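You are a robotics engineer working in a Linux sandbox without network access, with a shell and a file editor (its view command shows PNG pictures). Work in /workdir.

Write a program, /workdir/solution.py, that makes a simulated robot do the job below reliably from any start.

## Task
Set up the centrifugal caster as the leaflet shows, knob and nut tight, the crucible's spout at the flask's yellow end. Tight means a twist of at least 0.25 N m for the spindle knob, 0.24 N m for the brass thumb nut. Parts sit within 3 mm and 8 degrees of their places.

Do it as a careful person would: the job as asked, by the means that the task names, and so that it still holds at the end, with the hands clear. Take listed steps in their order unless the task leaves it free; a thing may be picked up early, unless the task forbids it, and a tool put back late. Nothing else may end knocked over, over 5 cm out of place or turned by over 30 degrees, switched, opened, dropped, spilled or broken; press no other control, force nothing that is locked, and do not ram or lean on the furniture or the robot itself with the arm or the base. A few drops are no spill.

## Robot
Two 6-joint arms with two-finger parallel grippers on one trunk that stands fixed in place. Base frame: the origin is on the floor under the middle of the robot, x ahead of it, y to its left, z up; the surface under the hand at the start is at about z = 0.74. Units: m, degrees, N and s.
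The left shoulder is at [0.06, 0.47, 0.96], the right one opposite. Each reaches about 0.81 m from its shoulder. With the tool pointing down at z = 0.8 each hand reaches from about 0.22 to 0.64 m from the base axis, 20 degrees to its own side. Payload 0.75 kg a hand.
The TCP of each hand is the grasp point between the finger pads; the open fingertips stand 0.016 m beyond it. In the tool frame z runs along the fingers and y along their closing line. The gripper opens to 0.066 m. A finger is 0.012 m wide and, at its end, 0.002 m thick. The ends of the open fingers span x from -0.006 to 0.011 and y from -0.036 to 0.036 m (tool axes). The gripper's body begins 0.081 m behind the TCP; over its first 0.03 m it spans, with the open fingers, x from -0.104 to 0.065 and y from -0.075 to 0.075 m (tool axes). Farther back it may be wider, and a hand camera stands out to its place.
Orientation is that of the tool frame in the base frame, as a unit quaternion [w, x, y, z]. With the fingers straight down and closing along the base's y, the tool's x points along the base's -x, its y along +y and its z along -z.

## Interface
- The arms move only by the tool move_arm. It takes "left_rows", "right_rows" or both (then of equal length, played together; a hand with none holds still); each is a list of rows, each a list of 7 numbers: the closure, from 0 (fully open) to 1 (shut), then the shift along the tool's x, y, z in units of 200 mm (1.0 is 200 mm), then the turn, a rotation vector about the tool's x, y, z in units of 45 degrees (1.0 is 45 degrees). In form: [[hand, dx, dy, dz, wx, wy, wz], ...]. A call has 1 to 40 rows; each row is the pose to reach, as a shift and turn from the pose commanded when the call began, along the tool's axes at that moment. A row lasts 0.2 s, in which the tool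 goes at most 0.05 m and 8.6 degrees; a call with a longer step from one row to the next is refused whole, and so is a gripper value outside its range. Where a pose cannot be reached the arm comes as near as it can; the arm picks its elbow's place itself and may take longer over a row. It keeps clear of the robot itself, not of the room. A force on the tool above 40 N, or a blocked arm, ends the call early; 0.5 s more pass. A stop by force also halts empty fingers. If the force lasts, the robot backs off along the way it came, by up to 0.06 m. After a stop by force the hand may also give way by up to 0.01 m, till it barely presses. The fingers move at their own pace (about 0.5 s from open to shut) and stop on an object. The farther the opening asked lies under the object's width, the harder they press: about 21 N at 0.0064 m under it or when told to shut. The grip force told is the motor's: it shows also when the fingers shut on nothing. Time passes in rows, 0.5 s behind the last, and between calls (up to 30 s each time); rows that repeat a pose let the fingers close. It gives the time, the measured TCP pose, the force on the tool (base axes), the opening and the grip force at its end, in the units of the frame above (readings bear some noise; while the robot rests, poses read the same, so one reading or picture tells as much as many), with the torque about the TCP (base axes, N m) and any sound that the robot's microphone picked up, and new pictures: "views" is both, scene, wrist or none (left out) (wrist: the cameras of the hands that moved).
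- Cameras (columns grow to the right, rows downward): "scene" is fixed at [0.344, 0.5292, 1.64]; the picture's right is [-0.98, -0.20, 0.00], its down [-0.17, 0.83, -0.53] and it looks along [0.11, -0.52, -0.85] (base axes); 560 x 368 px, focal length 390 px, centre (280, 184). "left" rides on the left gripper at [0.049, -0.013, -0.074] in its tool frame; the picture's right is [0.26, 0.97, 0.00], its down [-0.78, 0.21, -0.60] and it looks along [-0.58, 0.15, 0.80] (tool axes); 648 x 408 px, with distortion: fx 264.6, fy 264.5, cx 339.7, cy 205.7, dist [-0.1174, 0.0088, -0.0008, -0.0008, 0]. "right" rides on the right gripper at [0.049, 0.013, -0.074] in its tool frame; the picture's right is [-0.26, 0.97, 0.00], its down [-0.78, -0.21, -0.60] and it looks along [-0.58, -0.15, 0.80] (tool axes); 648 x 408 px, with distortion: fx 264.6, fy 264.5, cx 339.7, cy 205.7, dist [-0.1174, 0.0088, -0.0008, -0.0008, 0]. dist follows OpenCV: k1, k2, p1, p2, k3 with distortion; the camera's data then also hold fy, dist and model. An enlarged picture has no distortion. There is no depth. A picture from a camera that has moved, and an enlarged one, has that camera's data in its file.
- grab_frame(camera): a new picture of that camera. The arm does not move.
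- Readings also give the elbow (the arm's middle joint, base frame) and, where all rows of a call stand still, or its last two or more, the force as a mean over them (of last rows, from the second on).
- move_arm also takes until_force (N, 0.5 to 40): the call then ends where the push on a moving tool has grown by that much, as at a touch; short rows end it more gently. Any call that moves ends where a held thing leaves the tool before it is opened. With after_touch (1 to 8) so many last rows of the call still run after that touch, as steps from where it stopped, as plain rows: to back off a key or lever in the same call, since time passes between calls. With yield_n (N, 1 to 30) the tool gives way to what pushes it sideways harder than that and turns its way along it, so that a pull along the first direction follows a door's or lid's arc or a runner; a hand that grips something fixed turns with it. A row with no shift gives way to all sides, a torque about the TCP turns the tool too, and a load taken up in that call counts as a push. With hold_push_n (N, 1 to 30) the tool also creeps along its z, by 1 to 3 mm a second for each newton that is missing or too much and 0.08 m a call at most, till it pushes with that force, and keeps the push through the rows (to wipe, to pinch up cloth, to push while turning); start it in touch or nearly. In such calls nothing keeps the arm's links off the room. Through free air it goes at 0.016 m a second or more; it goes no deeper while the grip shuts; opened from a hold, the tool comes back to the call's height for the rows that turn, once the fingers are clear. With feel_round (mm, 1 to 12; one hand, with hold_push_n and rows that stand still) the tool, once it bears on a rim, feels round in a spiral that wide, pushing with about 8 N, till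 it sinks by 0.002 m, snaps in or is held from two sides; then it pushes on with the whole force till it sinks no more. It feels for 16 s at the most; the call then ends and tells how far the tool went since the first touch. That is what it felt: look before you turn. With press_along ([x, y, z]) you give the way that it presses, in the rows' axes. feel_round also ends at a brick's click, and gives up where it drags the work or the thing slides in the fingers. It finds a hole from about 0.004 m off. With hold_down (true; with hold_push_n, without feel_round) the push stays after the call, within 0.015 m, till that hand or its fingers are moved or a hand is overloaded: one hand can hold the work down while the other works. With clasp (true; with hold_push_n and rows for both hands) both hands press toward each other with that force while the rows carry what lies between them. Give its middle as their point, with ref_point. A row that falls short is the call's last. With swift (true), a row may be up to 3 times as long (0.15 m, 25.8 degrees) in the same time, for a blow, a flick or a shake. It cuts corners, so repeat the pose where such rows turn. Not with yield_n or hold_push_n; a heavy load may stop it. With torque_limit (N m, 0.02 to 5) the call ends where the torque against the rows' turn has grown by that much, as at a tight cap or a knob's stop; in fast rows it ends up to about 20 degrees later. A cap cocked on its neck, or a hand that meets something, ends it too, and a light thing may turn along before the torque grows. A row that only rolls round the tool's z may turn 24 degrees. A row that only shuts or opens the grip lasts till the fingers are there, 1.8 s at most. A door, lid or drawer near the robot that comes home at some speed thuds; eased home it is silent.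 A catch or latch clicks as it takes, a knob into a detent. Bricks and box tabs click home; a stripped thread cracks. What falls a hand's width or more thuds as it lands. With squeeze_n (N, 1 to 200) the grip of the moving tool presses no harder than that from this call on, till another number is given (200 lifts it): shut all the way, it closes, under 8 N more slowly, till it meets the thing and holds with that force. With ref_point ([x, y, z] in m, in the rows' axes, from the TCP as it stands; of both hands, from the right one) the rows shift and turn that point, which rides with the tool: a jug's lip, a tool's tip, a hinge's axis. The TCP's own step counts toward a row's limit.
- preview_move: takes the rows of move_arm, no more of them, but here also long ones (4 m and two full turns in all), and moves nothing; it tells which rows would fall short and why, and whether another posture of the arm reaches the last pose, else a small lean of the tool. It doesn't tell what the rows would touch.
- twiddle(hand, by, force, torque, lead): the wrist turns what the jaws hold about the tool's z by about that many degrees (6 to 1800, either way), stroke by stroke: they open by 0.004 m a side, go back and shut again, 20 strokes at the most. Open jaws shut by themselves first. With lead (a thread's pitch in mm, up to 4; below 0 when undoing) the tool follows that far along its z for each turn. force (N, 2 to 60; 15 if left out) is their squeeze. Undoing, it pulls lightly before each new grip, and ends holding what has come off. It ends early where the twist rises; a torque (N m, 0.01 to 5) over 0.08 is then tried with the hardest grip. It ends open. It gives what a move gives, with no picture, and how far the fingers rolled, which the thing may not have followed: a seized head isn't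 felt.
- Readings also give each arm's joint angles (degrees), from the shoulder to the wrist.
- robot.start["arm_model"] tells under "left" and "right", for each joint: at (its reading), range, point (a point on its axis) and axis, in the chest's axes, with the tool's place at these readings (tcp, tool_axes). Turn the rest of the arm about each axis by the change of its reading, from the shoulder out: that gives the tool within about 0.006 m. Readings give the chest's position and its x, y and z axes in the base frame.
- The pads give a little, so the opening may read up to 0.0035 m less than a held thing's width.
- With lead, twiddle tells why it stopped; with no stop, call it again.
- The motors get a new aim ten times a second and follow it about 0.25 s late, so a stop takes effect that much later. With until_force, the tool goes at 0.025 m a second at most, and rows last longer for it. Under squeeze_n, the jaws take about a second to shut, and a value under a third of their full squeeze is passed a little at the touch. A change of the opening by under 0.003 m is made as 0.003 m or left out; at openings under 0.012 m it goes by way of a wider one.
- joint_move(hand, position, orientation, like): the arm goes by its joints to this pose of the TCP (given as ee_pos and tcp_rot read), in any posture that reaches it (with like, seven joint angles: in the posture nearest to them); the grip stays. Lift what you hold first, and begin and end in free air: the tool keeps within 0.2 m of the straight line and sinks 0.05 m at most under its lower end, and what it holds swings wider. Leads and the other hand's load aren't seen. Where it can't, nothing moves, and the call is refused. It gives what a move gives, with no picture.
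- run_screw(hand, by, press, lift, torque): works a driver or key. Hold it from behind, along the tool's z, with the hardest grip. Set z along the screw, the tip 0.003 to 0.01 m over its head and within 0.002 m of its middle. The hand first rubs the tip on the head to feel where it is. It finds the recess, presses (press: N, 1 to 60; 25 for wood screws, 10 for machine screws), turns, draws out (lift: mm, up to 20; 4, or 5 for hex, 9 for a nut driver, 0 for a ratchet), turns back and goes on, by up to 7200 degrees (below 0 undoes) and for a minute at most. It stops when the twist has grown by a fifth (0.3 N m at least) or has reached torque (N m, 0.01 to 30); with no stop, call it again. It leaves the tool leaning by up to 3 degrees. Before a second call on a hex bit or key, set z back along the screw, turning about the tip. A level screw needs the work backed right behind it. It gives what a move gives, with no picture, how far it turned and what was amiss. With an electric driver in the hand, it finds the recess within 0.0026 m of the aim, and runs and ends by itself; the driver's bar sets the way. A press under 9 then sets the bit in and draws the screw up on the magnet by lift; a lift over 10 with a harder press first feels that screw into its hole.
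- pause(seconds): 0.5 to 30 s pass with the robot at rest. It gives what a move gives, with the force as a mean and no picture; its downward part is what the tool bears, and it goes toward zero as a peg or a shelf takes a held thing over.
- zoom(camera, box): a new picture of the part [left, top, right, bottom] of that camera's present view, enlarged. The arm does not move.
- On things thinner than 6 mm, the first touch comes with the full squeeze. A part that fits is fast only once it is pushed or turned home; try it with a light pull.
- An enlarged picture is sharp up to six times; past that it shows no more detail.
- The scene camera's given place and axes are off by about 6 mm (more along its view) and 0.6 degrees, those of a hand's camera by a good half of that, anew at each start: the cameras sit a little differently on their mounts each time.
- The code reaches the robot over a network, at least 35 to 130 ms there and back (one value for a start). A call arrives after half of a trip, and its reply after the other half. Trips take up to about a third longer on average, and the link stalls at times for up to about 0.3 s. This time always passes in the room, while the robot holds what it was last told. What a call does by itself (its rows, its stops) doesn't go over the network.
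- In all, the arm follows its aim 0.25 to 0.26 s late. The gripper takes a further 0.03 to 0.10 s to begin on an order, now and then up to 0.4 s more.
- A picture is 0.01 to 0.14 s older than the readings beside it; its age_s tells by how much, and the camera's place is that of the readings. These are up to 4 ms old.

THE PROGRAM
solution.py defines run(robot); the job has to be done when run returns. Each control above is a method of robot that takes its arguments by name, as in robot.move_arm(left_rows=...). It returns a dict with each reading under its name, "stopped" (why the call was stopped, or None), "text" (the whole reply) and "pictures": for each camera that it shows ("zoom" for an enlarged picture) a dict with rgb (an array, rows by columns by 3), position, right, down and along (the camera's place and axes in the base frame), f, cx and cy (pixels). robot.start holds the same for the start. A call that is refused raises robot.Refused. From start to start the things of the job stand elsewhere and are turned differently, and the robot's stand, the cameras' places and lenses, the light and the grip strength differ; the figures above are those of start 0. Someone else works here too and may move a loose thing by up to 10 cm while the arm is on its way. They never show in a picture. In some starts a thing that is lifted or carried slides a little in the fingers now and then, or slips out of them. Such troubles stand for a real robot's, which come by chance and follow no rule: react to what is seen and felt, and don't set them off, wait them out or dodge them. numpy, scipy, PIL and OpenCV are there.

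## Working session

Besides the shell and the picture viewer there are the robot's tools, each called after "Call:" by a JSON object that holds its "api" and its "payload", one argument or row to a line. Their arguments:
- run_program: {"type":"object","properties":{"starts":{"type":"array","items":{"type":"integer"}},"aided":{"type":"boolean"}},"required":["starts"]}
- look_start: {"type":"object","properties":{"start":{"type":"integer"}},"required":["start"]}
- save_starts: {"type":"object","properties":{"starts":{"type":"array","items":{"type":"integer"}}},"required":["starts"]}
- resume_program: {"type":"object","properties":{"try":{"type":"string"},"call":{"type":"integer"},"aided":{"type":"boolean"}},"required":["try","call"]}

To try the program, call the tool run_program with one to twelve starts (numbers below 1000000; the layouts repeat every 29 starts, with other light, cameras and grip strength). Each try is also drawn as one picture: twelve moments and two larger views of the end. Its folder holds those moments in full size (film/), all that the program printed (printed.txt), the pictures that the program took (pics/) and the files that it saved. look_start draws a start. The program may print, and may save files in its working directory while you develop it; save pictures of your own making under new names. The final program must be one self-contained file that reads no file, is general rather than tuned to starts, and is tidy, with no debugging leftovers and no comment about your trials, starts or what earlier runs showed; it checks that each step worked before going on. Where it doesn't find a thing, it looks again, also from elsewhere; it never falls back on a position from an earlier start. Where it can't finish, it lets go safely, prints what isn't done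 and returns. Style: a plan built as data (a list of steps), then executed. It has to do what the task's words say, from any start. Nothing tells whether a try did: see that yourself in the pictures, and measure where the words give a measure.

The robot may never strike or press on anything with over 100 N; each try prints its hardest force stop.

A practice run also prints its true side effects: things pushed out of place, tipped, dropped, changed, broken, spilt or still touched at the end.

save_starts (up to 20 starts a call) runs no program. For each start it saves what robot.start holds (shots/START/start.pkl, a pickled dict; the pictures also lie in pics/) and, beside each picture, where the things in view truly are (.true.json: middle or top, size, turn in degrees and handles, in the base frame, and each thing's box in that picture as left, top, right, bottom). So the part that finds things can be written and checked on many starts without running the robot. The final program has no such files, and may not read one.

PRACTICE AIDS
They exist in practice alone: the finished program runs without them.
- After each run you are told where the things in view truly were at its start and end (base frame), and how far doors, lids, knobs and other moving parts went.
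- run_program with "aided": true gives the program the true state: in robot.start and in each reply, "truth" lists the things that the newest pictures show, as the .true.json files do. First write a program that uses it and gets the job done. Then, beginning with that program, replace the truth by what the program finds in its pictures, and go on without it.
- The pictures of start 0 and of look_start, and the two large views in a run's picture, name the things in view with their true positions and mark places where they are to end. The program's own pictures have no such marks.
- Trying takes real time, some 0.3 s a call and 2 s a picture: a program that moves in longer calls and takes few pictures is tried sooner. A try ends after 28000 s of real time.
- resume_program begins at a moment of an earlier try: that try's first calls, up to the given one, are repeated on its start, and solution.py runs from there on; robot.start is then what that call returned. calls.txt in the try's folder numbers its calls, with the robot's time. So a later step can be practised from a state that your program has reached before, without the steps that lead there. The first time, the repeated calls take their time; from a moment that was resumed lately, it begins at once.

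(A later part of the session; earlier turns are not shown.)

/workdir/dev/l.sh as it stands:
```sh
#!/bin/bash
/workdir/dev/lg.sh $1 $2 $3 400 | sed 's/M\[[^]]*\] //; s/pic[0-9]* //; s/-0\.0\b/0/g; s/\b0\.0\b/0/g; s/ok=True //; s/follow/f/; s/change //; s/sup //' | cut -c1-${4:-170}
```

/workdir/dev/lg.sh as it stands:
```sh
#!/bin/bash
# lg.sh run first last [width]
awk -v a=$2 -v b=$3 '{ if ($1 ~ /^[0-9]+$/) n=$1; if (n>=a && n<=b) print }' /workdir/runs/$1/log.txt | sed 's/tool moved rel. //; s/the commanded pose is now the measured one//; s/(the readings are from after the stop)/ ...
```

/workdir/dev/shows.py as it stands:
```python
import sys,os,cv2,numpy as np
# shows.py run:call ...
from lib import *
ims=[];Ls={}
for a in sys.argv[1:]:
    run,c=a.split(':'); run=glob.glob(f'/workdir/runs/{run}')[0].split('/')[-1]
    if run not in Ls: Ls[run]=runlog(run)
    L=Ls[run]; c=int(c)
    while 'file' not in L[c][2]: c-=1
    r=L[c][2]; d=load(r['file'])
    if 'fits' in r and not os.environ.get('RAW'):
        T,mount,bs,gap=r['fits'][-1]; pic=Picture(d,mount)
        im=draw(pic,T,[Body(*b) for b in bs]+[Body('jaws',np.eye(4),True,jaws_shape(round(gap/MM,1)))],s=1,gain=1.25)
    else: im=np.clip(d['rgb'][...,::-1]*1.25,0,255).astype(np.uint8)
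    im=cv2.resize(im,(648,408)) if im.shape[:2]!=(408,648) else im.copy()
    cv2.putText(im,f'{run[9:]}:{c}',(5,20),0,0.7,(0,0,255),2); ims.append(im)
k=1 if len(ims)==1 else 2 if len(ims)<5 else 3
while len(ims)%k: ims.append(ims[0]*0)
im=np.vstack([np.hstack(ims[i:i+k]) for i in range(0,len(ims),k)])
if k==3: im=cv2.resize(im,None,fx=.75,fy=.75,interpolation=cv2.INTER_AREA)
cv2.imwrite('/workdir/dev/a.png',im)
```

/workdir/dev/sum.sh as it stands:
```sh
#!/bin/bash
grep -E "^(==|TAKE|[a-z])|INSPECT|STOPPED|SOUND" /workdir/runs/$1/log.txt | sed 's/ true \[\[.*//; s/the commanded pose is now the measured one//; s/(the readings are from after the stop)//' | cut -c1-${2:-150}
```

```bash
cd /workdir/dev; python3 shows.py 029_start55:602 029_start55:604 029_start55:608 029_start55:626 ; cat ../src/d_fit.py
```

```text
# ------------------------------------------------------------------ fitting shapes to pictures

class Body:
    """A shape with its pose, in the room or, if held, in the tool frame."""

    def __init__(self, name, T, held=False, shape=None):
        self.name, self.kind, self.T, self.held = name, KINDS.get(name), T, held
        self.shape = shape or self.kind.shape
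        self.support, self.seen, self.spread, self.sliding = 0.0, 0, (None, None), False

    @property
    def load(self):
        return self.kind.mass * (0.35 if self.sliding else 1)

    def extent(self):
        """The points of its skin in the room, and the box around them."""
        if self.spread[0] is not self.T or self.spread[1] is not self.shape:
            skin = apply(self.T, self.shape.skin)
            self.spread = self.T, self.shape, skin, skin.min(0), skin.max(0)
        return self.spread[2:]


class Picture:
    """A picture without distortion; `mount` is its camera's pose on whatever carries it."""

    def __init__(self, data, mount=None):
        self.rgb, self.f, self.centre = data["rgb"], data["f"], np.array([data["cx"], data["cy"]]) - 0.5
        self.valid = np.ones(self.rgb.shape[:2], np.uint8)
        if data.get("dist") is not None:
            lens = np.array([[self.f, 0, self.centre[0]], [0, data["fy"], self.centre[1]], [0, 0, 1]])
            size = (int(self.rgb.shape[1] * 1.2), int(self.rgb.shape[0] * 1.2))
            self.centre = self.centre * 1.2
            flat = np.array([[self.f, 0, self.centre[0]], [0, self.f, self.centre[1]], [0, 0, 1]])
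            maps = cv2.initUndistortRectifyMap(lens, np.array(data["dist"], float), None, flat, size, cv2.CV_32FC1)
            self.rgb = cv2.remap(self.rgb, *maps, cv2.INTER_CUBIC, borderMode=cv2.BORDER_REPLICATE)
            self.valid = cv2.remap(self.valid, *maps, cv2.INTER_NEAREST)
        self.size = np.array(self.rgb.shape[1::-1])
        self.mount = np.eye(4) if mount is None else mount
        self.tone = np.log(self.rgb.astype(np.float32) + 25)
        self.blurs, self.ridges = {}, {}

    def project(self, points):
        return points[..., :2] / np.maximum(points[..., 2:], 0.005) * self.f + self.centre

    def shows(self, uv, border=3):
        inside = ((uv > border) & (uv < self.size - 1 - border)).all(-1)
        at = np.where(inside[..., None], uv, 0).astype(int)
        return inside & (self.valid[at[..., 1], at[..., 0]] > 0)

    def blurred(self, sigma):
        if sigma not in self.blurs:
            self.blurs[sigma] = cv2.GaussianBlur(self.tone, (0, 0), sigma)
        return self.blurs[sigma]

    def edges_across(self, uv, normal, stride, count):
        """The three clearest edges on a short line through each point: offsets and strengths."""
        image = self.blurred(0.7 * stride)
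        line = uv[:, None] + (np.arange(-count - 2, count + 3) * stride)[:, None] * normal[:, None]
        side = normal[:, None, ::-1] * [-1, 1] * (1 + 0.5 * stride)
        profile = sum(cv2.remap(image, (line + k * side).astype(np.float32), None, cv2.INTER_LINEAR,
                                borderMode=cv2.BORDER_REPLICATE) for k in (-1, 0, 1)) / 3
        slope = norm(profile[:, 2:] - profile[:, :-2])
        floor = max(0.012, 3.5 * np.percentile(slope, 30))
        a, b, c = slope[:, :-2], slope[:, 1:-1], slope[:, 2:]
        peaks = np.where((b > a) & (b >= c) & (b > floor), b, 0)
        offsets = (np.arange(-count, count + 1) + 0.5 * (c - a) / np.maximum(2 * b - a - c, 1e-6)) * stride
        best = np.argsort(-peaks, 1)[:, :3]
        peaks = np.take_along_axis(peaks, best, 1)
        return np.where(peaks > 0, np.take_along_axis(offsets, best, 1), 0), peaks ** 2 / (peaks ** 2 + (2.5 * floor) ** 2)

    def edge_maps(self, shrink):
        """Of the picture made smaller: how much of an edge each pixel is, in eight directions."""
        if shrink not in self.ridges:
            small = cv2.resize(self.tone, None, fx=1 / shrink, fy=1 / shrink, interpolation=cv2.INTER_AREA)
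            gx, gy = cv2.Sobel(small, -1, 1, 0, scale=0.25), cv2.Sobel(small, -1, 0, 1, scale=0.25)
            xx, yy, xy = (gx * gx).sum(2), (gy * gy).sum(2), (gx * gy).sum(2)
            self.ridges[shrink] = [
                cv2.GaussianBlur((((xx - yy) * np.cos(a) + 2 * xy * np.sin(a)) / (xx + yy + 0.01))
                                 .astype(np.float32).clip(-0.3), (0, 0), 0.8) for a in np.arange(8) * np.pi / 4]
        return self.ridges[shrink]


def camera_pose(data):
    axes = np.column_stack([data["right"], data["down"], data["along"]])
    return pose(data["position"], Rotation.from_matrix(axes).as_matrix())


def in_camera(picture, carrier, body):
    return inv(picture.mount) @ (body.T if body.held else inv(carrier) @ body.T)


def outline(picture, carrier, body, others=(), most=500):
    """The edge points of a body that the picture shows, with their pixels and normals there."""
    C = in_camera(picture, carrier, body)
    eye = inv(C)[:3, 3]
    edges = body.shape.facing(eye)
    points = apply(C, edges[:, :3])
    edges = edges[(points[:, 2] > 0.02) & picture.shows(picture.project(points))]
    edges = edges[np.linspace(0, len(edges), min(most, len(edges)), endpoint=False).astype(int)]
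    edges = edges[~body.shape.hides(eye, edges[:, :3], -0.15 * MM)]
    for other in others:
        if other is not body and len(edges):
            back = inv(in_camera(picture, carrier, other))
            edges = edges[~other.shape.hides(back[:3, 3], apply(back @ C, edges[:, :3]), 0.8 * MM)]
    uv = picture.project(apply(C, edges[:, :3]))
    along = unit(picture.project(apply(C, edges[:, :3] + 0.1 * MM * edges[:, 3:])) - uv)
    return edges[:, :3], uv, along[:, ::-1] * [-1, 1]


def best_shift(picture, uv, normal, reach, shrink):
    """The shift within `reach` pixels that lays an outline best on the picture's edges, and its score."""
    maps = picture.edge_maps(shrink)
    r = int(np.ceil(reach / shrink))
    rows, columns = maps[0].shape
    score = np.zeros((2 * r + 1, 2 * r + 1), np.float32)
    bins = np.round(np.arctan2(normal[:, 1], normal[:, 0]) * 8 / np.pi).astype(int) % 8
    for (u, v), k in zip(np.round((uv + 0.5) / shrink - 0.5).astype(int).tolist(), bins):
        u0, u1, v0, v1 = max(u - r, 0), min(u + r + 1, columns), max(v - r, 0), min(v + r + 1, rows)
        score[v0 - v + r:v1 - v + r, u0 - u + r:u1 - u + r] += maps[k][v0:v1, u0:u1]
    v, u = np.unravel_index(score.argmax(), score.shape)
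    return np.array([u - r, v - r], float) * shrink, score.max() / max(len(uv), 1)


def fit(pictures, carrier, play, free, screens=(), reach=8.0, start=None):
    """Move bodies, and the carrier of the camera, till their edges lie on those of the pictures.

    `free` maps each body, and `play` the carrier, to how far it may be off along and about its own
    axes. `screens` only hide things. Gives the carrier's pose and the covariance of all the poses.
    """
    bodies = list(free)
    expected = [carrier] + [body.T for body in bodies]
    carrier = carrier if start is None else start
    stiffness = 1 / np.maximum(np.concatenate([play] + list(free.values())), 1e-6) ** 2
    stages = [reach / 2.5 ** k for k in range(4) if reach / 2.5 ** k > 4.5] + [4.0]
    for span in stages:
        stride = max(1, round(span / 7))
        found = []
        for picture in pictures:
            for k, body in enumerate(bodies):
                points, uv, normal = outline(picture, carrier, body, bodies + list(screens))
                if len(points):
                    offsets, strength = picture.edges_across(uv, normal, stride, int(np.ceil(span / stride)))
                    found.append((picture, k, points, normal, (uv * normal).sum(1)[:, None] + offsets, strength))
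        for width in np.geomspace(0.6 * span, max(0.7, 0.15 * span), 7):
            poses = [carrier] + [body.T for body in bodies]
            matrix = np.diag(stiffness)
            vector = stiffness * np.concatenate([between(T, E) for T, E in zip(poses, expected)])
            tally = np.zeros((len(bodies), 2))
            for picture, k, points, normal, targets, strength in found:
                C = in_camera(picture, carrier, bodies[k])
                X = apply(C, points)
                miss = targets - (picture.project(X) * normal).sum(1)[:, None]
                share = strength * np.exp(-0.5 * (miss / width) ** 2)
                share *= strength / (share.sum(1, keepdims=True) + 0.15) / (1.5 * width) ** 2
                slope = np.c_[normal, -(normal * X[:, :2]).sum(1) / X[:, 2]] * picture.f / X[:, 2:]
                own, tool = slope @ C[:3, :3], slope @ picture.mount[:3, :3].T * (not bodies[k].held)
                J = np.c_[-tool, np.cross(tool, apply(picture.mount, X)), own, np.cross(points, own)]
                at = np.r_[0:6, 6 * k + 6:6 * k + 12]
                matrix[np.ix_(at, at)] += J.T @ (J * share.sum(1)[:, None])
                vector[at] += J.T @ (share * miss).sum(1)
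                tally[k] += ((abs(miss) < 1.5) & (strength > 0)).any(1).sum(), len(points)
            change = np.linalg.solve(matrix, vector).reshape(-1, 6)
            carrier = carrier @ step(change[0])
            for body, x in zip(bodies, change[1:]):
                body.T = body.T @ step(x)
    for body, (hits, count) in zip(bodies, tally):
        body.support, body.seen = hits / max(count, 1), int(count)
    return carrier, np.linalg.inv(matrix)


def slack(shift=0.0, lift=0.0, tilt=0.0, spin=0.0):
    """How far a pose may be off: mm across and along its z, degrees across and about its z."""
    return np.array([shift * MM, shift * MM, lift * MM, tilt * DEG, tilt * DEG, spin * DEG])
```

View /workdir/dev/a.png

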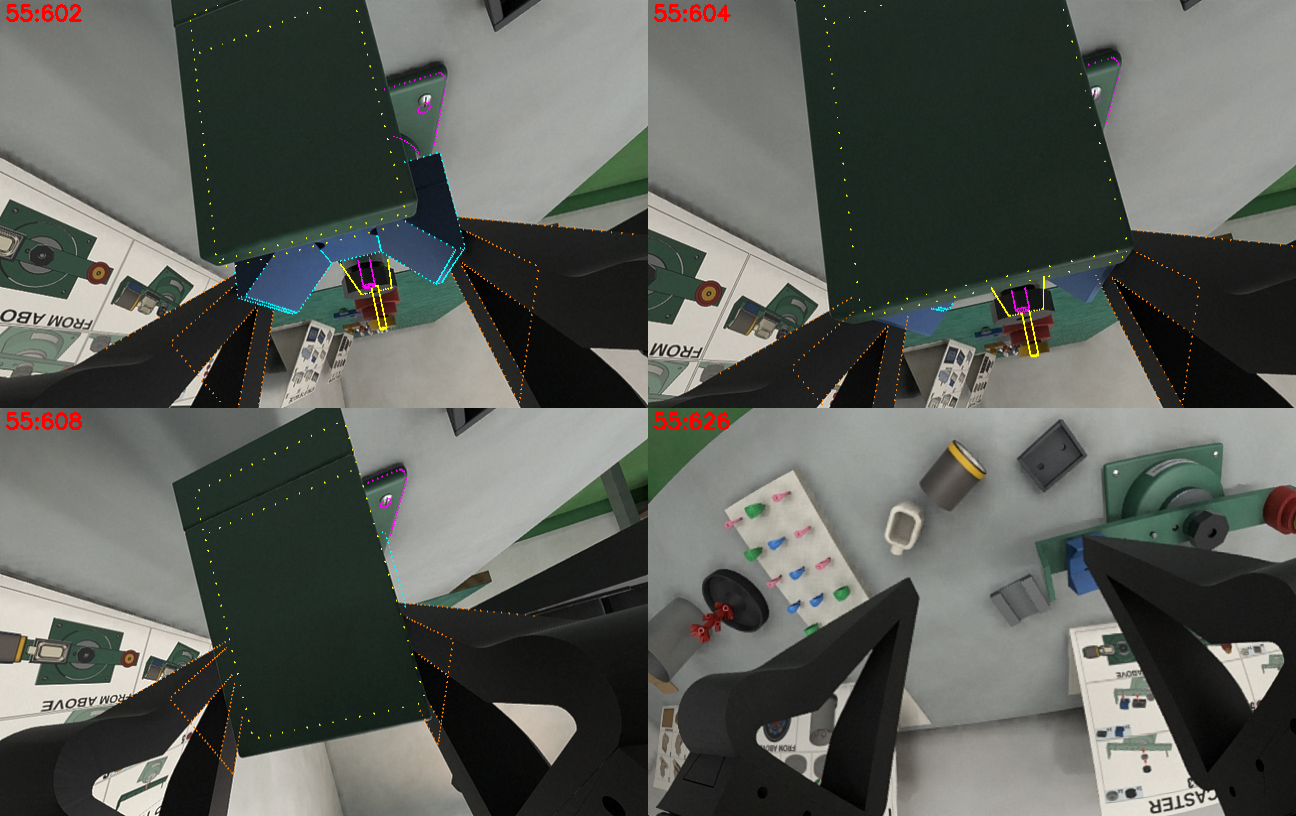

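```bash
cd /workdir; for s in 58 68 48; do dev/sum.sh 029_start$s | sed -n '/DONE tighten nut/,$p' | grep -v "^== REC"; done; cd dev; python3 shows.py 029_start58:670 029_start58:674 029_start68:997 029_start68:1001 029_start48:902 029_start68:872
```

```text
== DONE tighten nut: call 546 t=896.6
TAKE cradle r cost 4.1 w56 lean 32 cant 0 slant 0 at (514.1 -319.2 740.0) to (548.5 -91.8 813.9)
  INSPECT cradle miss (0.9 0.0 1.0)(0.1 -0.8 -0.1) sup 0.83
== DONE fit cradle: call 572 t=946.1
TAKE carriage r cost 4.0 w4 lean 36 cant 0 slant 0 at (363.5 -243.5 740.0) to (547.0 -18.3 813.9)
  INSPECT carriage miss (-0.2 -0.3 0.9)(-0.1 -0.2 -0.0) sup 0.82
== DONE fit carriage: call 598 t=990.7
TAKE crucible r cost 5.6 w38 lean 36 cant -7 slant 0 at (457.2 -231.1 740.0) to (546.5 -18.4 821.6)
  INSPECT crucible miss (0.4 0.6 1.0)(-0.3 -0.3 -0.1) sup 0.74
== DONE fit crucible: call 633 t=1036.8
TAKE flask r cost 3.7 w50 lean 22 cant 22 slant 0 at (680.0 -204.2 746.0) to (500.0 -275.0 740.0)
TAKE flask r cost 3.0 w50 lean 28 cant -8 slant 0 at (499.5 -275.4 740.0) to (548.7 -93.6 822.3)
fit the flask: the caster's arm does not show as it should
TAKE flask r cost 2.6 w50 lean 28 cant -8 slant 0 at (404.5 22.1 739.9) to (548.7 -93.6 822.3)
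  INSPECT flask miss (0.5 0.1 0.2)(0.2 0.4 -2.6) sup 0.78
== DONE fit flask: call 733 t=1179.3
== DONE tighten nut: call 743 t=1179.1
TAKE cradle r cost 8.8 w56 lean 40 cant -7 slant 0 at (376.8 -185.2 740.0) to (598.8 -95.9 812.8)
  INSPECT cradle miss (-0.9 -0.1 0.9)(0.1 0.4 -1.0) sup 0.95
== DONE fit cradle: call 780 t=1246.9
TAKE carriage r cost 5.6 w4 lean 44 cant 0 slant 0 at (653.1 -230.8 740.0) to (596.3 -21.1 813.6)
  INSPECT carriage miss (0.0 0.7 1.0)(0.3 -0.1 0.5) sup 0.79
== DONE fit carriage: call 806 t=1286.2
TAKE crucible r cost 1.5 w38 lean 8 cant 0 slant 0 at (430.8 -283.0 740.0) to (440.0 -275.0 740.0)
TAKE crucible r cost 7.0 w53 lean 48 cant -0 slant 0 at (441.0 -274.4 740.0) to (596.7 -21.2 821.4)
  INSPECT crucible miss (-2.5 2.4 7.4)(0.2 -0.3 2.7) sup 0.48
fit the crucible: the crucible does not sit right
TAKE crucible r cost 7.2 w53 lean 48 cant 0 slant 0 at (599.8 -18.9 829.0) to (597.5 -21.3 821.6)
fit the crucible: the right hand was held up
TAKE crucible l cost 1.1 w38 lean 8 cant 0 slant 0 at (437.2 72.4 739.8) to (440.0 75.0 740.0)
TAKE crucible r cost 6.6 w53 lean 48 cant 0 slant 0 at (440.5 75.9 740.0) to (597.5 -21.3 821.6)
  INSPECT crucible miss (-0.5 1.2 0.7)(0.4 -0.3 1.3) sup 0.65
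== DONE fit crucible: call 961 t=1514.4
TAKE flask r cost 3.4 w50 lean 8 cant 0 slant 0 at (548.9 -232.4 746.0) to (440.0 -250.0 740.0)
TAKE flask r cost 5.1 w50 lean 43 cant -8 slant 0 at (436.6 -252.9 739.9) to (595.0 -95.7 821.8)
fit the flask: the caster's arm does not show as it should
   STOPPED move_arm stopped in row 8 (right hand): the force on the tool passed its limit at 40 N ; 
fit the flask: the right arm stopped: stopped in row 8 (right hand): the force on the tool passed its limit at 40 N ; 
TAKE flask r cost 5.0 w50 lean 43 cant -8 slant 0 at (478.9 -100.4 740.0) to (595.0 -95.7 821.8)
  INSPECT flask miss (-0.7 -0.3 0.2)(-0.5 0.2 -2.0) sup 0.83
== DONE fit flask: call 1054 t=1659.0
== DONE tighten nut: call 755 t=1255.0
TAKE cradle r cost 4.6 w56 lean 28 cant -7 slant 0 at (657.1 -290.5 740.0) to (613.9 -130.4 814.4)
  INSPECT cradle miss (-0.3 -0.6 0.2)(-0.1 -0.1 0.5) sup 0.89
== DONE fit cradle: call 783 t=1303.0
TAKE carriage r cost 3.6 w4 lean 36 cant 0 slant 0 at (382.2 -222.7 740.0) to (612.5 -55.9 814.6)
  INSPECT carriage miss (0.4 -0.1 -0.0)(-0.2 -0.2 0.1) sup 0.69
== DONE fit carriage: call 808 t=1346.2
TAKE crucible r cost 5.4 w53 lean 32 cant 0 slant 0 at (464.7 -302.5 740.0) to (612.1 -55.7 822.2)
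  INSPECT crucible miss (-0.1 1.5 0.0)(2.2 0.0 3.2) sup 0.60
== DONE fit crucible: call 845 t=1398.0
TAKE flask r cost 3.9 w50 lean 12 cant 8 slant 0 at (535.0 -216.0 746.0) to (440.0 -275.0 740.0)
TAKE flask r cost 4.1 w50 lean 44 cant 0 slant 0 at (439.7 -275.7 739.9) to (612.4 -129.9 822.9)
  INSPECT flask miss (-3.0 -0.9 0.4)(0.1 0.7 -0.9) sup 0.84
fit the flask: the flask does not sit right
TAKE flask r cost 4.1 w50 lean 48 cant 0 slant 0 at (611.8 -126.6 824.2) to (612.7 -129.6 823.7)
  INSPECT flask miss (-0.9 -0.5 0.6)(-0.0 0.7 1.9) sup 0.74
== DONE fit flask: call 928 t=1522.1
```

View /workdir/dev/a.png

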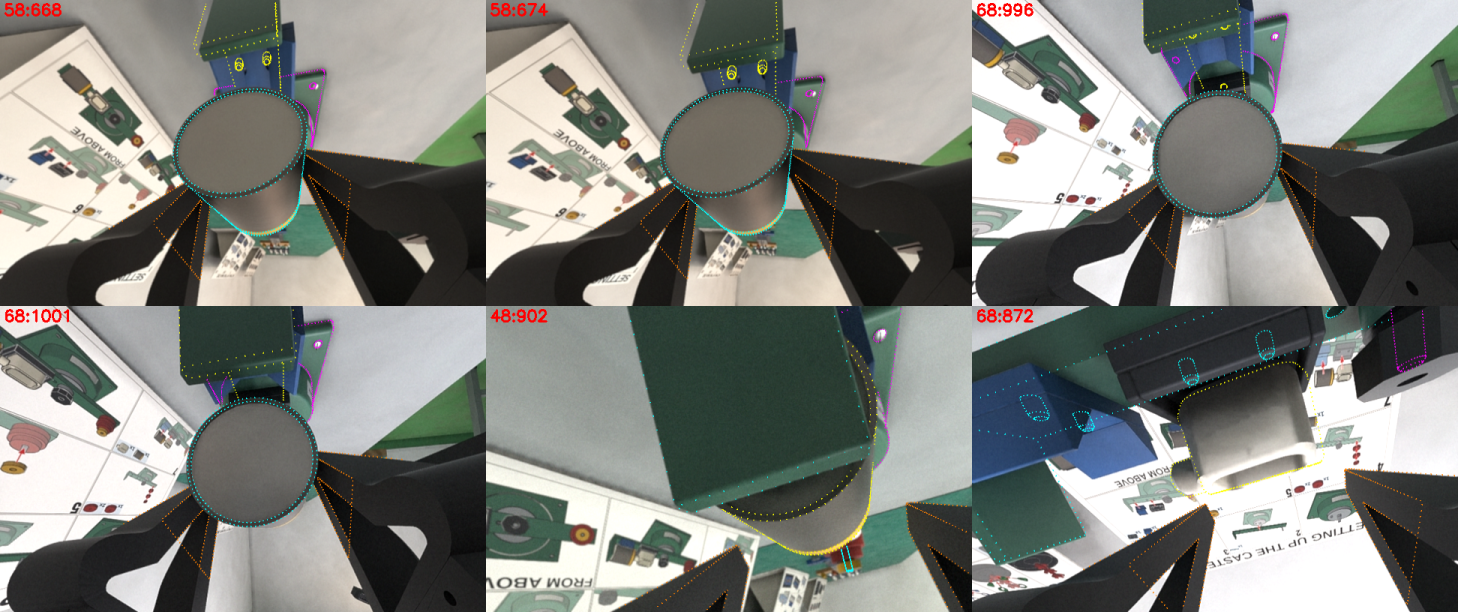

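```bash
cd /workdir; dev/l.sh 029_start58 662 733 170 | grep -v "f [0-9]* to"; echo; dev/l.sh 029_start68 990 1012 170
```

```text
  663 r grip 0 F(6.8 3.8 0.1) gap 49.3/32.9
  665 r held flask 0.79/368 (0.9 1.3 -1.7)(-2.0 0.1 1.2) at (503.8 -272.7 763.2) tilt 2.1 true [[0.506, -0.27, 0.787] y0.0 t90 z[0.759, 0.815]]
  668 r held flask 0.77/368 (0.3 0.2 -0.4)(-0.6 -0.1 0.5) at (544.6 -97.4 897.0) tilt 0.8 true [[0.554, -0.093, 0.92] y-180.0 t91 z[0.891, 0.949]]
  668 r arm ok=False 0.46/37 (0 0 0)(0 0 0)
  672 r held flask 0.80/368 (-0.1 0.4 0)(-0.8 0 0.5) at (546.4 -94.3 884.2) tilt 1.1 true [[0.556, -0.09, 0.907] y-179.0 t90 z[0.878, 0.937]]
  672 r arm ok=False 0.41/68 (0 0 0)(0 0 0)
  674 r held flask 0.80/368 (0.1 0.1 -0.1)(-0.3 0.1 0.2) at (548.6 -93.6 878.0) tilt 0.2 true [[0.558, -0.089, 0.901] y-179.0 t90 z[0.872, 0.931]]
  674 r arm ok=False 0.35/94 (0 0 0)(0 0 0)
fit the flask: the caster's arm does not show as it should
== RECOVER: call 674 t=1107.5
  675 l grip 60 F(-1.2 0.9 -1.5) gap 60.1/0
  679 r held flask 0.83/368 (0.8 0.3 -0.4)(-0.4 0.4 -0.1) at (399.7 25.5 761.3) tilt 0.4 true [[0.411, 0.034, 0.788] y150.0 t90 z[0.759, 0.818]]
  681 r grip 60 F(-2.2 -3.5 -0.2) gap 60.3/0
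  683 r flask 0.64/386 (-4.7 4.3 2.5)(0.2 -0.2 0)
TAKE flask r cost 2.6 w50 lean 28 cant -8 slant 0 at (404.5 22.1 739.9) to (548.7 -93.6 822.3)
  684 r grip 66 F(-1.9 -2.8 -1.0) gap 66.0/0
  686 r flask 0.84/320 (0.8 -0.2 0.1)(-0.3 0.1 -0.3)
  688 r flask 0.85/380 (-0.4 0.1 -0.2)(0.4 -0.2 0.3)
  690 r flask 0.87/374 (-0.4 0.1 0.1)(0.1 0 0)
  693 r grip 0 F(2.5 5.9 -0.6) gap 49.1/32.9
  695 r held flask 0.88/368 (-0.8 0.4 0.5)(-0.1 0 0.1) at (403.6 23.1 760.9) tilt 0.4 true [[0.415, 0.03, 0.786] y150.0 t90 z[0.759, 0.813]]
  698 r held flask 0.80/374 (-0.8 0.3 0.4)(-0.8 -0.4 0.6) at (543.6 -95.0 894.7) tilt 1.1 true [[0.553, -0.091, 0.917] y-180.0 t90 z[0.89, 0.945]]
  698 r arm 0.59/44 (2.6 2.4 -1.8)(-0.5 0.4 2.0)
  700 r held flask 0.83/368 (0 0 0)(0 0 0) at (542.6 -96.4 882.1) tilt 0.4 true [[0.554, -0.093, 0.907] y178.0 t90 z[0.881, 0.934]]
  700 r arm ok=False 0.59/37 (0 0 0)(0 0 0)
  702 r held flask 0.84/368 (0.1 0.3 -0.1)(-0.5 0.1 0.3) at (541.0 -95.6 870.8) tilt 0.9 true [[0.553, -0.092, 0.896] y178.0 t90 z[0.869, 0.923]]
  702 r arm 0.51/43 (0.1 0.5 -1.0)(0.1 0.2 -0.3)
  704 r held flask 0.78/368 (1.1 -0.1 -0.6)(0.4 1.6 -0.2) at (542.9 -95.0 866.3) tilt 1.3 true [[0.554, -0.091, 0.892] y179.0 t91 z[0.866, 0.919]]
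  704 r arm 0.52/50 (0.1 0.3 0)(-0.1 0.1 0.1)
  706 r held flask 0.82/368 (-0.6 0.5 0.2)(-1.3 -0.1 0.6) at (542.0 -93.7 874.2) tilt 1.4 true [[0.554, -0.091, 0.9] y179.0 t90 z[0.874, 0.927]]
  706 r arm ok=False 0.69/32 (0 0 0)(0 0 0)
  708 r held flask 0.81/350 (2.4 0.2 -1.7)(-0.3 6.5 0.5) at (541.8 -95.3 863.5) tilt 5.5 true [[0.554, -0.09, 0.89] y177.0 t96 z[0.861, 0.918]]
  708 r arm 0.54/59 (-0.4 0.2 0.8)(0.1 -0.2 0.2)
  710 r held flask 0.74/350 (0.8 -0.2 -0.8)(0.6 1.7 0) at (541.5 -94.2 862.9) tilt 1.3 true [[0.553, -0.09, 0.887] y178.0 t92 z[0.861, 0.914]]
  710 r arm ok=False 0.50/26 (0 0 0)(0 0 0)
  712 r held flask 0.77/322 (0.5 0.3 0)(-0.4 0.6 -0.7) at (542.1 -94.7 859.6) tilt 0.3 true [[0.554, -0.091, 0.884] y179.0 t91 z[0.858, 0.91]]
  712 r arm ok=False 0.65/20 (0 0 0)(0 0 0)
  714 r held flask 0.84/287 (0 -0.2 0.1)(0.3 0 -0.3) at (541.5 -94.4 848.6) tilt 0.5 true [[0.553, -0.091, 0.873] y178.0 t90 z[0.847, 0.899]]
  714 r arm ok=False 0.55/22 (0 0 0)(0 0 0)
  723 r held flask 0.82/234 (0.4 -0.8 -0.3)(1.2 -0.1 -0.6) at (545.1 -93.9 826.6) tilt 1.8 true [[0.556, -0.09, 0.851] y178.0 t90 z[0.825, 0.877]]
  723 r arm 0.57/46 (0.1 -2.0 0.8)(0.1 0 0.1)
  725 r held flask 0.73/102 (-0.2 0 0.1)(0.1 -0.2 0.2) at (543.3 -92.6 829.8) tilt 0.9 true [[0.554, -0.087, 0.853] y178.0 t90 z[0.827, 0.879]]
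  725 r arm ok=False 0.52/33 (0 0 0)(0 0 0)
  727 r held flask 0.70/63 (-0.2 0.7 0.1)(-1.3 -0.1 0.5) at (545.9 -94.2 826.4) tilt 1.2 true [[0.558, -0.089, 0.85] y178.0 t90 z[0.824, 0.876]]
  727 r arm 0.60/52 (-0.6 -0.6 0.1)(0.1 -0.1 -0.2)
  729 r held flask 0.76/248 (0 -0.5 0)(1.1 -0.1 -0.3) at (545.6 -93.5 830.3) tilt 1.7 true [[0.556, -0.088, 0.853] y178.0 t90 z[0.828, 0.879]]
  729 r arm 0.57/42 (0.5 0.1 -1.0)(0.1 0.1 0.1)
  730 r grip 60 F(-2.0 -1.0 -1.4) gap 60.2/0
  732 r arm 0.59/135 (-1.3 -1.3 -0.8)(0.1 -0.3 -2.0)
  733 r flask 0.78/262 (0.9 1.3 -1.2)(-0.2 0.2 2.9)
  INSPECT flask miss (0.5 0.1 0.2)(0.2 0.4 -2.6) 0.78 true [[0.556, -0.088, 0.848] y177.0 t90 z[0.819, 0.876]]
== DONE fit flask: call 733 t=1179.3
== RECOVER: call 733 t=1179.3

  990 r f 2 to (441.3 -245.1 771.5) miss (-0.8 0 -0.9)(-0.2 0.1 0) F(-6.4 -5.4 -0.4) gap 66.0/0.1
  991 r grip 0 F(-4.3 -5.6 0.3) gap 49.3/22.2
  992 r f 3 to (441.5 -244.2 792.2) miss (-0.7 -0.2 -1.6)(-0.1 0.1 0) F(-0.1 1.1 -3.7) gap 49.3/21.5
  993 r held flask 0.93/326 (0.6 -0.7 -1.0)(2.0 0.2 -1.9) at (439.9 -248.7 759.9) tilt 2.8 true [[0.454, -0.247, 0.785] y2.0 t90 z[0.759, 0.812]]
  994 r f 4 to (441.9 -245.6 850.4) miss (0.8 0.3 -0.4)(0 -0.1 0.1) F(1.0 0 -3.4) gap 49.3/21.8
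  995 r f 35 to (591.0 -101.1 927.3) miss (-0.4 -1.4 -3.2)(0 0.1 0.1) F(10.6 4.7 -1.7) gap 49.3/21.3
  996 r held flask 0.83/284 (2.1 0.2 1.3)(-0.3 4.5 2.8) at (590.5 -100.4 891.2) tilt 4.6 true [[0.601, -0.092, 0.917] y-179.0 t90 z[0.889, 0.945]]
  996 r arm ok=False 0.33/61 (0 0 0)(0 0 0)
  997 r f 2 to (592.6 -101.7 916.3) miss (-0.9 -1.6 -5.0)(-0.3 0.4 -0.1) F(-7.4 -3.4 -4.7) gap 49.3/22.2
  998 r f 1 to (592.6 -101.7 916.3) miss (-0.7 0.2 -3.6)(0 0.1 -0.1) F(-6.0 -2.5 -4.8) gap 49.3/21.7
  999 r held flask 0.83/302 (-0.3 -0.3 -0.1)(0.5 -0.5 0.3) at (593.3 -96.7 880.2) tilt 0.8 true [[0.603, -0.09, 0.906] y-177.0 t86 z[0.876, 0.935]]
  999 r arm ok=False 0.42/45 (0 0 0)(0 0 0)
  1000 r f 2 to (592.6 -101.5 906.0) miss (0.1 1.3 1.3)(0 -0.1 0.3) F(10.1 3.5 -2.2) gap 49.3/22.5
  1001 r held flask 0.82/276 (0.5 0.1 0.2)(-0.3 0.7 -1.0) at (593.7 -96.0 873.9) tilt 0.9 true [[0.603, -0.089, 0.899] y-176.0 t86 z[0.871, 0.928]]
  1001 r arm ok=False 0.50/38 (0 0 0)(0 0 0)
fit the flask: the caster's arm does not show as it should
== RECOVER: call 1001 t=1579.7
  1002 l grip 60 F(1.8 -0.5 2.9) gap 60.2/0.1
  1003 r f 6 to (591.8 -101.2 966.6) miss (0.7 0.5 -1.1)(0 -0.2 -0.1) F(14.2 5.0 -1.1) gap 49.3/22.5
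  1004 r f 1 to (592.5 -100.7 965.5) miss (-0.1 0.1 0.1)(0 -0.1 0) F(0.6 0.6 -3.8) gap 49.3/21.6
   STOPPED move_arm stopped in row 8 (right hand): the force on the tool passed its limit at 40 N ; 
  1005 r f 30 to (475.9 -95.9 792.7) miss (128.2 21.4 105.1)(0.8 5.1 96.7) F(-12.6 -5.3 -2.5) gap 49.3/21.6
fit the flask: the right arm stopped: stopped in row 8 (right hand): the force on the tool passed its limit at 40 N ; 
== RECOVER: call 1005 t=1588.1
  1006 l grip 66 F(-2.0 0 -1.1) gap 66.0/0.1
  1007 r f 6 to (604.1 -74.5 957.8) miss (2.5 1.4 19.3)(1.6 -1.6 0) F(11.9 6.6 -0.9) gap 49.3/21.5
  1008 JUMP
  1009 r f 1 to (606.7 -73.0 976.9) miss (0.3 0.1 1.0)(0.1 -0.1 0) F(-5.4 -2.5 -5.6) gap 49.3/21.1
  1010 r f 26 to (475.9 -95.9 792.7) miss (0.8 2.0 3.1)(0.4 -0.4 -0.3) F(0.6 0.6 -2.9) gap 49.3/21.6
  1011 r held flask 0.88/356 (2.6 0.8 4.8)(-1.1 -8.7 -0.6) at (483.6 -98.6 757.9) tilt 8.7 true [[0.492, -0.093, 0.783] y64.0 t81 z[0.753, 0.813]]
  1012 r f 5 to (479.4 -97.6 776.5) miss (0.5 1.6 2.4)(0.3 -0.2 0) F(-5.2 -7.1 -2.2) gap 49.3/22.2
```

```bash
cd /workdir; cat src/b_shape.py; cat dev/lib.py; cat dev/jt.py
```

```text
# ------------------------------------------------------------------ shapes

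Solid = namedtuple("Solid", "planes corners middle radius")


class Shape:
    """A thing as convex solids with points along its edges; it is built in millimetres."""

    def __init__(self, spacing=1.5):
        self.spacing = spacing
        self.solids = []
        self.edges = np.zeros((0, 13))

    def line(self, a, b, face1=UP, face2=UP, outline_only=False):
        a, b = np.asarray(a, float), np.asarray(b, float)
        count = max(1, int(norm(b - a) / self.spacing + 0.37))
        points = a + (b - a) * ((np.arange(count) + 0.5) / count)[:, None]
        rest = np.tile(np.r_[unit(b - a), face1, face2, outline_only], (count, 1))
        self.edges = np.vstack([self.edges, np.c_[points * MM, rest]])
        return self

    def mark(self, ring, face=UP):
        """A closed line on a face, such as the rim of a hole."""
        for a, b in zip(ring, np.roll(ring, -1, 0)):
            self.line(a, b, face, face)
        return self

    def loft(self, rings, soft=(), crease=35, drawn=True):
        """A solid through rings; the rings in `soft` and flat creases show as an outline only."""
        rings = np.asarray(rings, float)
        thinned = rings[:, ::max(1, rings.shape[1] // 16)].reshape(-1, 3) * MM
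        planes = np.unique(ConvexHull(thinned).equations.round(6), axis=0)
        self.solids.append(Solid(planes, thinned, thinned.mean(0), norm(thinned - thinned.mean(0)).max()))
        if not drawn:
            return self
        ahead = np.roll(rings, -1, 1)
        sides = unit(np.cross(ahead[1:] - rings[:-1], rings[1:] - ahead[:-1]))
        caps = unit(np.cross(rings, ahead).sum(1))[:, None] * np.ones_like(rings)
        faces = np.concatenate([-caps[:1], sides, caps[-1:]])
        faces *= np.sign(caps[0, 0] @ (rings[-1].mean(0) - rings[0].mean(0)))
        for k, ring in enumerate(rings):
            for i, corner in enumerate(ring):
                self.line(corner, ahead[k, i], faces[k, i], faces[k + 1, i], k in soft)
                if k:
                    f, g = faces[k, i], faces[k, i - 1]
                    self.line(rings[k - 1, i], corner, f, g, f @ g > np.cos(crease * DEG))
        return self

    def lathe(self, profile, x=0.0, y=0.0, sides=48, **style):
        return self.loft([circle(r, z, x, y, sides) for r, z in profile], **style)

    def box(self, x0, x1, y0, y1, z0, z1, **style):
        return self.loft([oblong(x0, x1, y0, y1, z) for z in (z0, z1)], **style)

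    def joined(self, other, T):
        """This shape together with another one at T."""
        both, R = Shape(), T[:3, :3]
        both.solids = self.solids + [Solid(planes @ inv(T), apply(T, corners), apply(T, middle), radius)
                                     for planes, corners, middle, radius in other.solids]
        both.edges = np.vstack([self.edges, np.c_[
            apply(T, other.edges[:, :3]), (other.edges[:, 3:12].reshape(-1, 3) @ R.T).reshape(-1, 9), other.edges[:, 12]]])
        return both

    @cached_property
    def corners(self):
        return np.vstack([solid.corners for solid in self.solids])

    @cached_property
    def skin(self):
        """Points all over the thing, to test for collisions."""
        thinned = self.edges[np.unique((self.edges[:, :3] / (5 * MM)).round(), axis=0, return_index=True)[1], :3]
        return np.vstack([self.corners, thinned])

    @cached_property
    def end_for_end(self):
        x = self.solids[0].corners[:, 0]
        return pose((x.min() + x.max(), 0, 0), rz(np.pi))

    @cached_property
    def marks(self):
        """The shape with only those edges that tell one end of it from the other."""
        marks = self.joined(Shape(), np.eye(4))
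        own, turned = (np.c_[apply(T, self.edges[:, :3]), abs(self.edges[:, 3:6]) * 5 * MM]
                       for T in (np.eye(4), self.end_for_end))
        marks.edges = self.edges[KDTree(turned).query(own)[0] > 2 * MM]
        return marks

    def facing(self, eye):
        """The edge points, with their directions, that face an eye."""
        ray = eye - self.edges[:, :3]
        a, b = (ray * self.edges[:, 6:9]).sum(1) > 0, (ray * self.edges[:, 9:12]).sum(1) > 0
        return self.edges[np.where(self.edges[:, 12] > 0, a ^ b, a | b), :6]

    def hides(self, eye, points, margin):
        """Which of the points the thing, grown by a margin, hides from an eye."""
        hidden = np.zeros(len(points), bool)
        rays = unit(points - eye)
        for planes, _, middle, radius in self.solids:
            along = rays @ (middle - eye)
            near = np.flatnonzero((norm(middle - eye) ** 2 - along ** 2 < (radius + abs(margin)) ** 2) & ~hidden)
            start = points[near] @ planes[:, :3].T + planes[:, 3] - margin
            slope = planes[:, :3] @ eye + planes[:, 3] - margin - start + 1e-12
            cut = -start / slope
            hidden[near] = (np.where(slope < 0, cut, 0).max(1, initial=0)
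                            < np.where(slope > 0, cut, 1).min(1, initial=1))
        return hidden

    def distance(self, points, far=0.05):
        """A lower bound of the nearest point's distance from the thing; below 0 inside it."""
        for planes, _, middle, radius in self.solids:
            near = points[((points - middle) ** 2).sum(1) < (radius + max(far, 0)) ** 2]
            far = (near @ planes[:, :3].T + planes[:, 3]).max(1).min(initial=far)
        return far


def circle(r, z, x=0.0, y=0.0, sides=32):
    a = np.arange(sides) * 2 * np.pi / sides
    return np.c_[x + r * np.cos(a), y + r * np.sin(a), np.full(sides, z)]


def oblong(x0, x1, y0, y1, z, r=0.0):
    """A rectangle, with its corners rounded by r."""
    middles = [(x1 - r, y1 - r), (x0 + r, y1 - r), (x0 + r, y0 + r), (x1 - r, y0 + r)]
    return np.array([(x + r * np.cos(a), y + r * np.sin(a), z) for k, (x, y) in enumerate(middles)
                     for a in (k + np.linspace(0, 1, 6 if r else 1)) * np.pi / 2])


import glob,json,pickle,sys,os,time
sys.path.insert(0,'/workdir/dev')
from mont import mont
for _f in sorted(glob.glob('/workdir/src/*.py')): exec(compile(open(_f).read(),_f,'exec'),globals())
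np.set_printoptions(precision=4,suppress=True,linewidth=180)
def load(f):
    d=json.load(open(f[:-4]+'.json')); d={k:(np.array(v) if isinstance(v,list) else v) for k,v in d.items()}
    d['rgb']=cv2.imread(f)[...,::-1].copy(); return d
def draw(pic,carrier,bodies,screens=(),s=2,gain=1.4):
    im=cv2.resize(np.clip(pic.rgb[...,::-1]*float(gain),0,255).astype(np.uint8),None,fx=s,fy=s,interpolation=cv2.INTER_CUBIC)
    cols=[(0,255,255),(255,0,255),(255,255,0),(0,128,255),(0,255,0)]
    for k,b in enumerate(bodies):
        _,uv,_=outline(pic,carrier,b,list(bodies)+list(screens),900)
        for u,v in (uv+.5)*s-.5: cv2.circle(im,(int(u*16),int(v*16)),12 if s>1 else 6,cols[k%5],-1,cv2.LINE_AA if s>1 else 8,4)
    return im
def backproj(d,uv,z):
    C=camera_pose(d); uv=np.array(uv,float); r=np.c_[(uv-[d['cx'],d['cy']])/d['f'],np.ones(len(uv))]@C[:3,:3].T
    return C[:3,3]+r*((z-C[2,3])/r[:,2])[:,None]
def runlog(run):
    L=pickle.load(open(f'/workdir/runs/{run}/log.pkl','rb')); fs=sorted(glob.glob(f'/workdir/runs/{run}/pics/*_zoom.png'),key=lambda f:int(f.split('/')[-1].split('_')[0])); k=0; last=L[0][2]
    for n,a,r in L:
        if 'left_ee_pos' in r: last=r
        if n=='zoom': r['file']=fs[k]; r['last']=last; k+=1
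    return L
def rpose(r,h): return pose(r[h+'_ee_pos'],Rotation.from_quat(r[h+'_tcp_rot'],scalar_first=True).as_matrix())
def plot(series,title='',w=520,h=380,xl=None,yl=None,line=False):
    im=np.full((h,w,3),255,np.uint8); X=np.concatenate([np.ravel(s[0]) for s in series]);Y=np.concatenate([np.ravel(s[1]) for s in series])
    xl=xl or (X.min(),X.max()+1e-9); yl=yl or (Y.min(),Y.max()+1e-9)
    f=lambda x,y:(int(40+(x-xl[0])/(xl[1]-xl[0])*(w-50)),int(h-20-(y-yl[0])/(yl[1]-yl[0])*(h-40)))
    def ticks(a,b):
        s=10**np.floor(np.log10((b-a)/4)); s*=max(k for k in (1,2,5) if k*s<=(b-a)/4*1.001); return np.arange(np.ceil(a/s),np.floor(b/s)+1)*s
    for x in ticks(*xl): cv2.line(im,f(x,yl[0]),f(x,yl[1]),(220,220,220)); cv2.putText(im,'%g'%round(x,6),(f(x,0)[0]-10,h-5),0,0.4,(0,0,0))
    for y in ticks(*yl): cv2.line(im,f(xl[0],y),f(xl[1],y),(220,220,220)); cv2.putText(im,'%g'%round(y,6),(2,f(0,y)[1]+4),0,0.4,(0,0,0))
    cols=[(200,0,0),(0,0,220),(0,150,0),(0,150,220),(180,0,180),(150,150,0),(0,0,0),(120,120,120)]
    for k,(x,y) in enumerate(series):
        P=[f(a,b) for a,b in zip(x,y)]
        for p in P: cv2.circle(im,p,2,cols[k%8],-1)
        if line and P: cv2.polylines(im,[np.array(P)],False,cols[k%8])
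    cv2.putText(im,title,(45,14),0,0.5,(0,0,0)); return im
def runlog(run):
    L=pickle.load(open(f'/workdir/runs/{run}/log.pkl','rb')); last=L[0][2]
    fs=sorted([f for f in glob.glob(f'/workdir/runs/{run}/pics/*.png') if not os.path.basename(f).startswith('000_')],key=lambda f:int(f.split('/')[-1].split('_')[0])); k=0
    for c in last['pictures']: last['pictures'][c]['rgb']=np.zeros((408,648,3),np.uint8)
    for n,a,r in L:
        if 'left_ee_pos' in r: last=r
        if n in ('zoom','grab_frame'): r['file']=fs[k]; r['last']=last; k+=1
    return L
from types import SimpleNamespace as NS
KIND={'caster arm':'arm','spindle collar':'collar','large counterweight':'large weight','small counterweight':'small weight','crucible carriage':'carriage','crucible':'crucible','flask cradle':'cradle','plaster flask':'flask','spindle knob':'knob','brass thumb nut':'nut'}
def tpose(t):
    k=KIND[t['name']]; T=pose([*t['centre'][:2],t['foot_top_z'][0]],rz(t['yaw']*DEG))
    if k=='arm': T=T@pose([-16*MM,0,0])
    if k=='crucible': T=T@pose([-7*MM,0,0])
    if k=='flask': T[2,3]=t['centre'][2]-0.025; T=T@pose(R=rz(90*DEG))
    return T
def state(run,call):
    class Up(pickle.Unpickler):
        def persistent_load(s,p): return globals().get(p[1]) if p[0]=='g' else KINDS[p[1]] if p[0]=='k' else KINDS[p[1]].shape
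    return Up(open(f'/workdir/runs/{run}/state_{call}.pkl','rb')).load()
from lib import *
# jt.py run side first last : joint aims and results per call
def joints(run,side):
    L=runlog(run); st=L[0][2]; 
    class Rb: start=st
    if side not in st['pictures']: 
        st['pictures']=pickle.load(open('/workdir/shots/0/start.pkl','rb'))['pictures']
    h=Hand(Rb,side); aim=h.q; out=[]
    for c,(n,a,r) in enumerate(L):
        if n=='joint_move' and a['hand']==side:
            aim=np.delete(a['like'],2)*DEG*h.flip; h.read(r)
        elif n=='move_arm' and side+'_rows' in a:
            O=h.read_pose(aim); A=[joints_for(h.shoulder,O@step(np.array(x[1:])*slack(200,200,45,45))) for x in a[side+'_rows']]
            q0=h.q; h.read(r); out.append((c,q0,aim,np.array(A),h.q,r)); aim=A[-1] if not r['stopped'] else h.q
    return h,out
if __name__=='__main__':
    h,out=joints(sys.argv[1],sys.argv[2])
    f=lambda v:' '.join('%5.2f'%x for x in v/DEG)
    for c,q0,a0,A,q,r in out:
        if int(sys.argv[3])<=c<=int(sys.argv[4]): print(c,len(A),'push',f(A[-2 if len(A)>1 else -1]-q0),'| moved',f(q-q0),'| lag',f(q-A[-2 if len(A)>1 else -1]))
```

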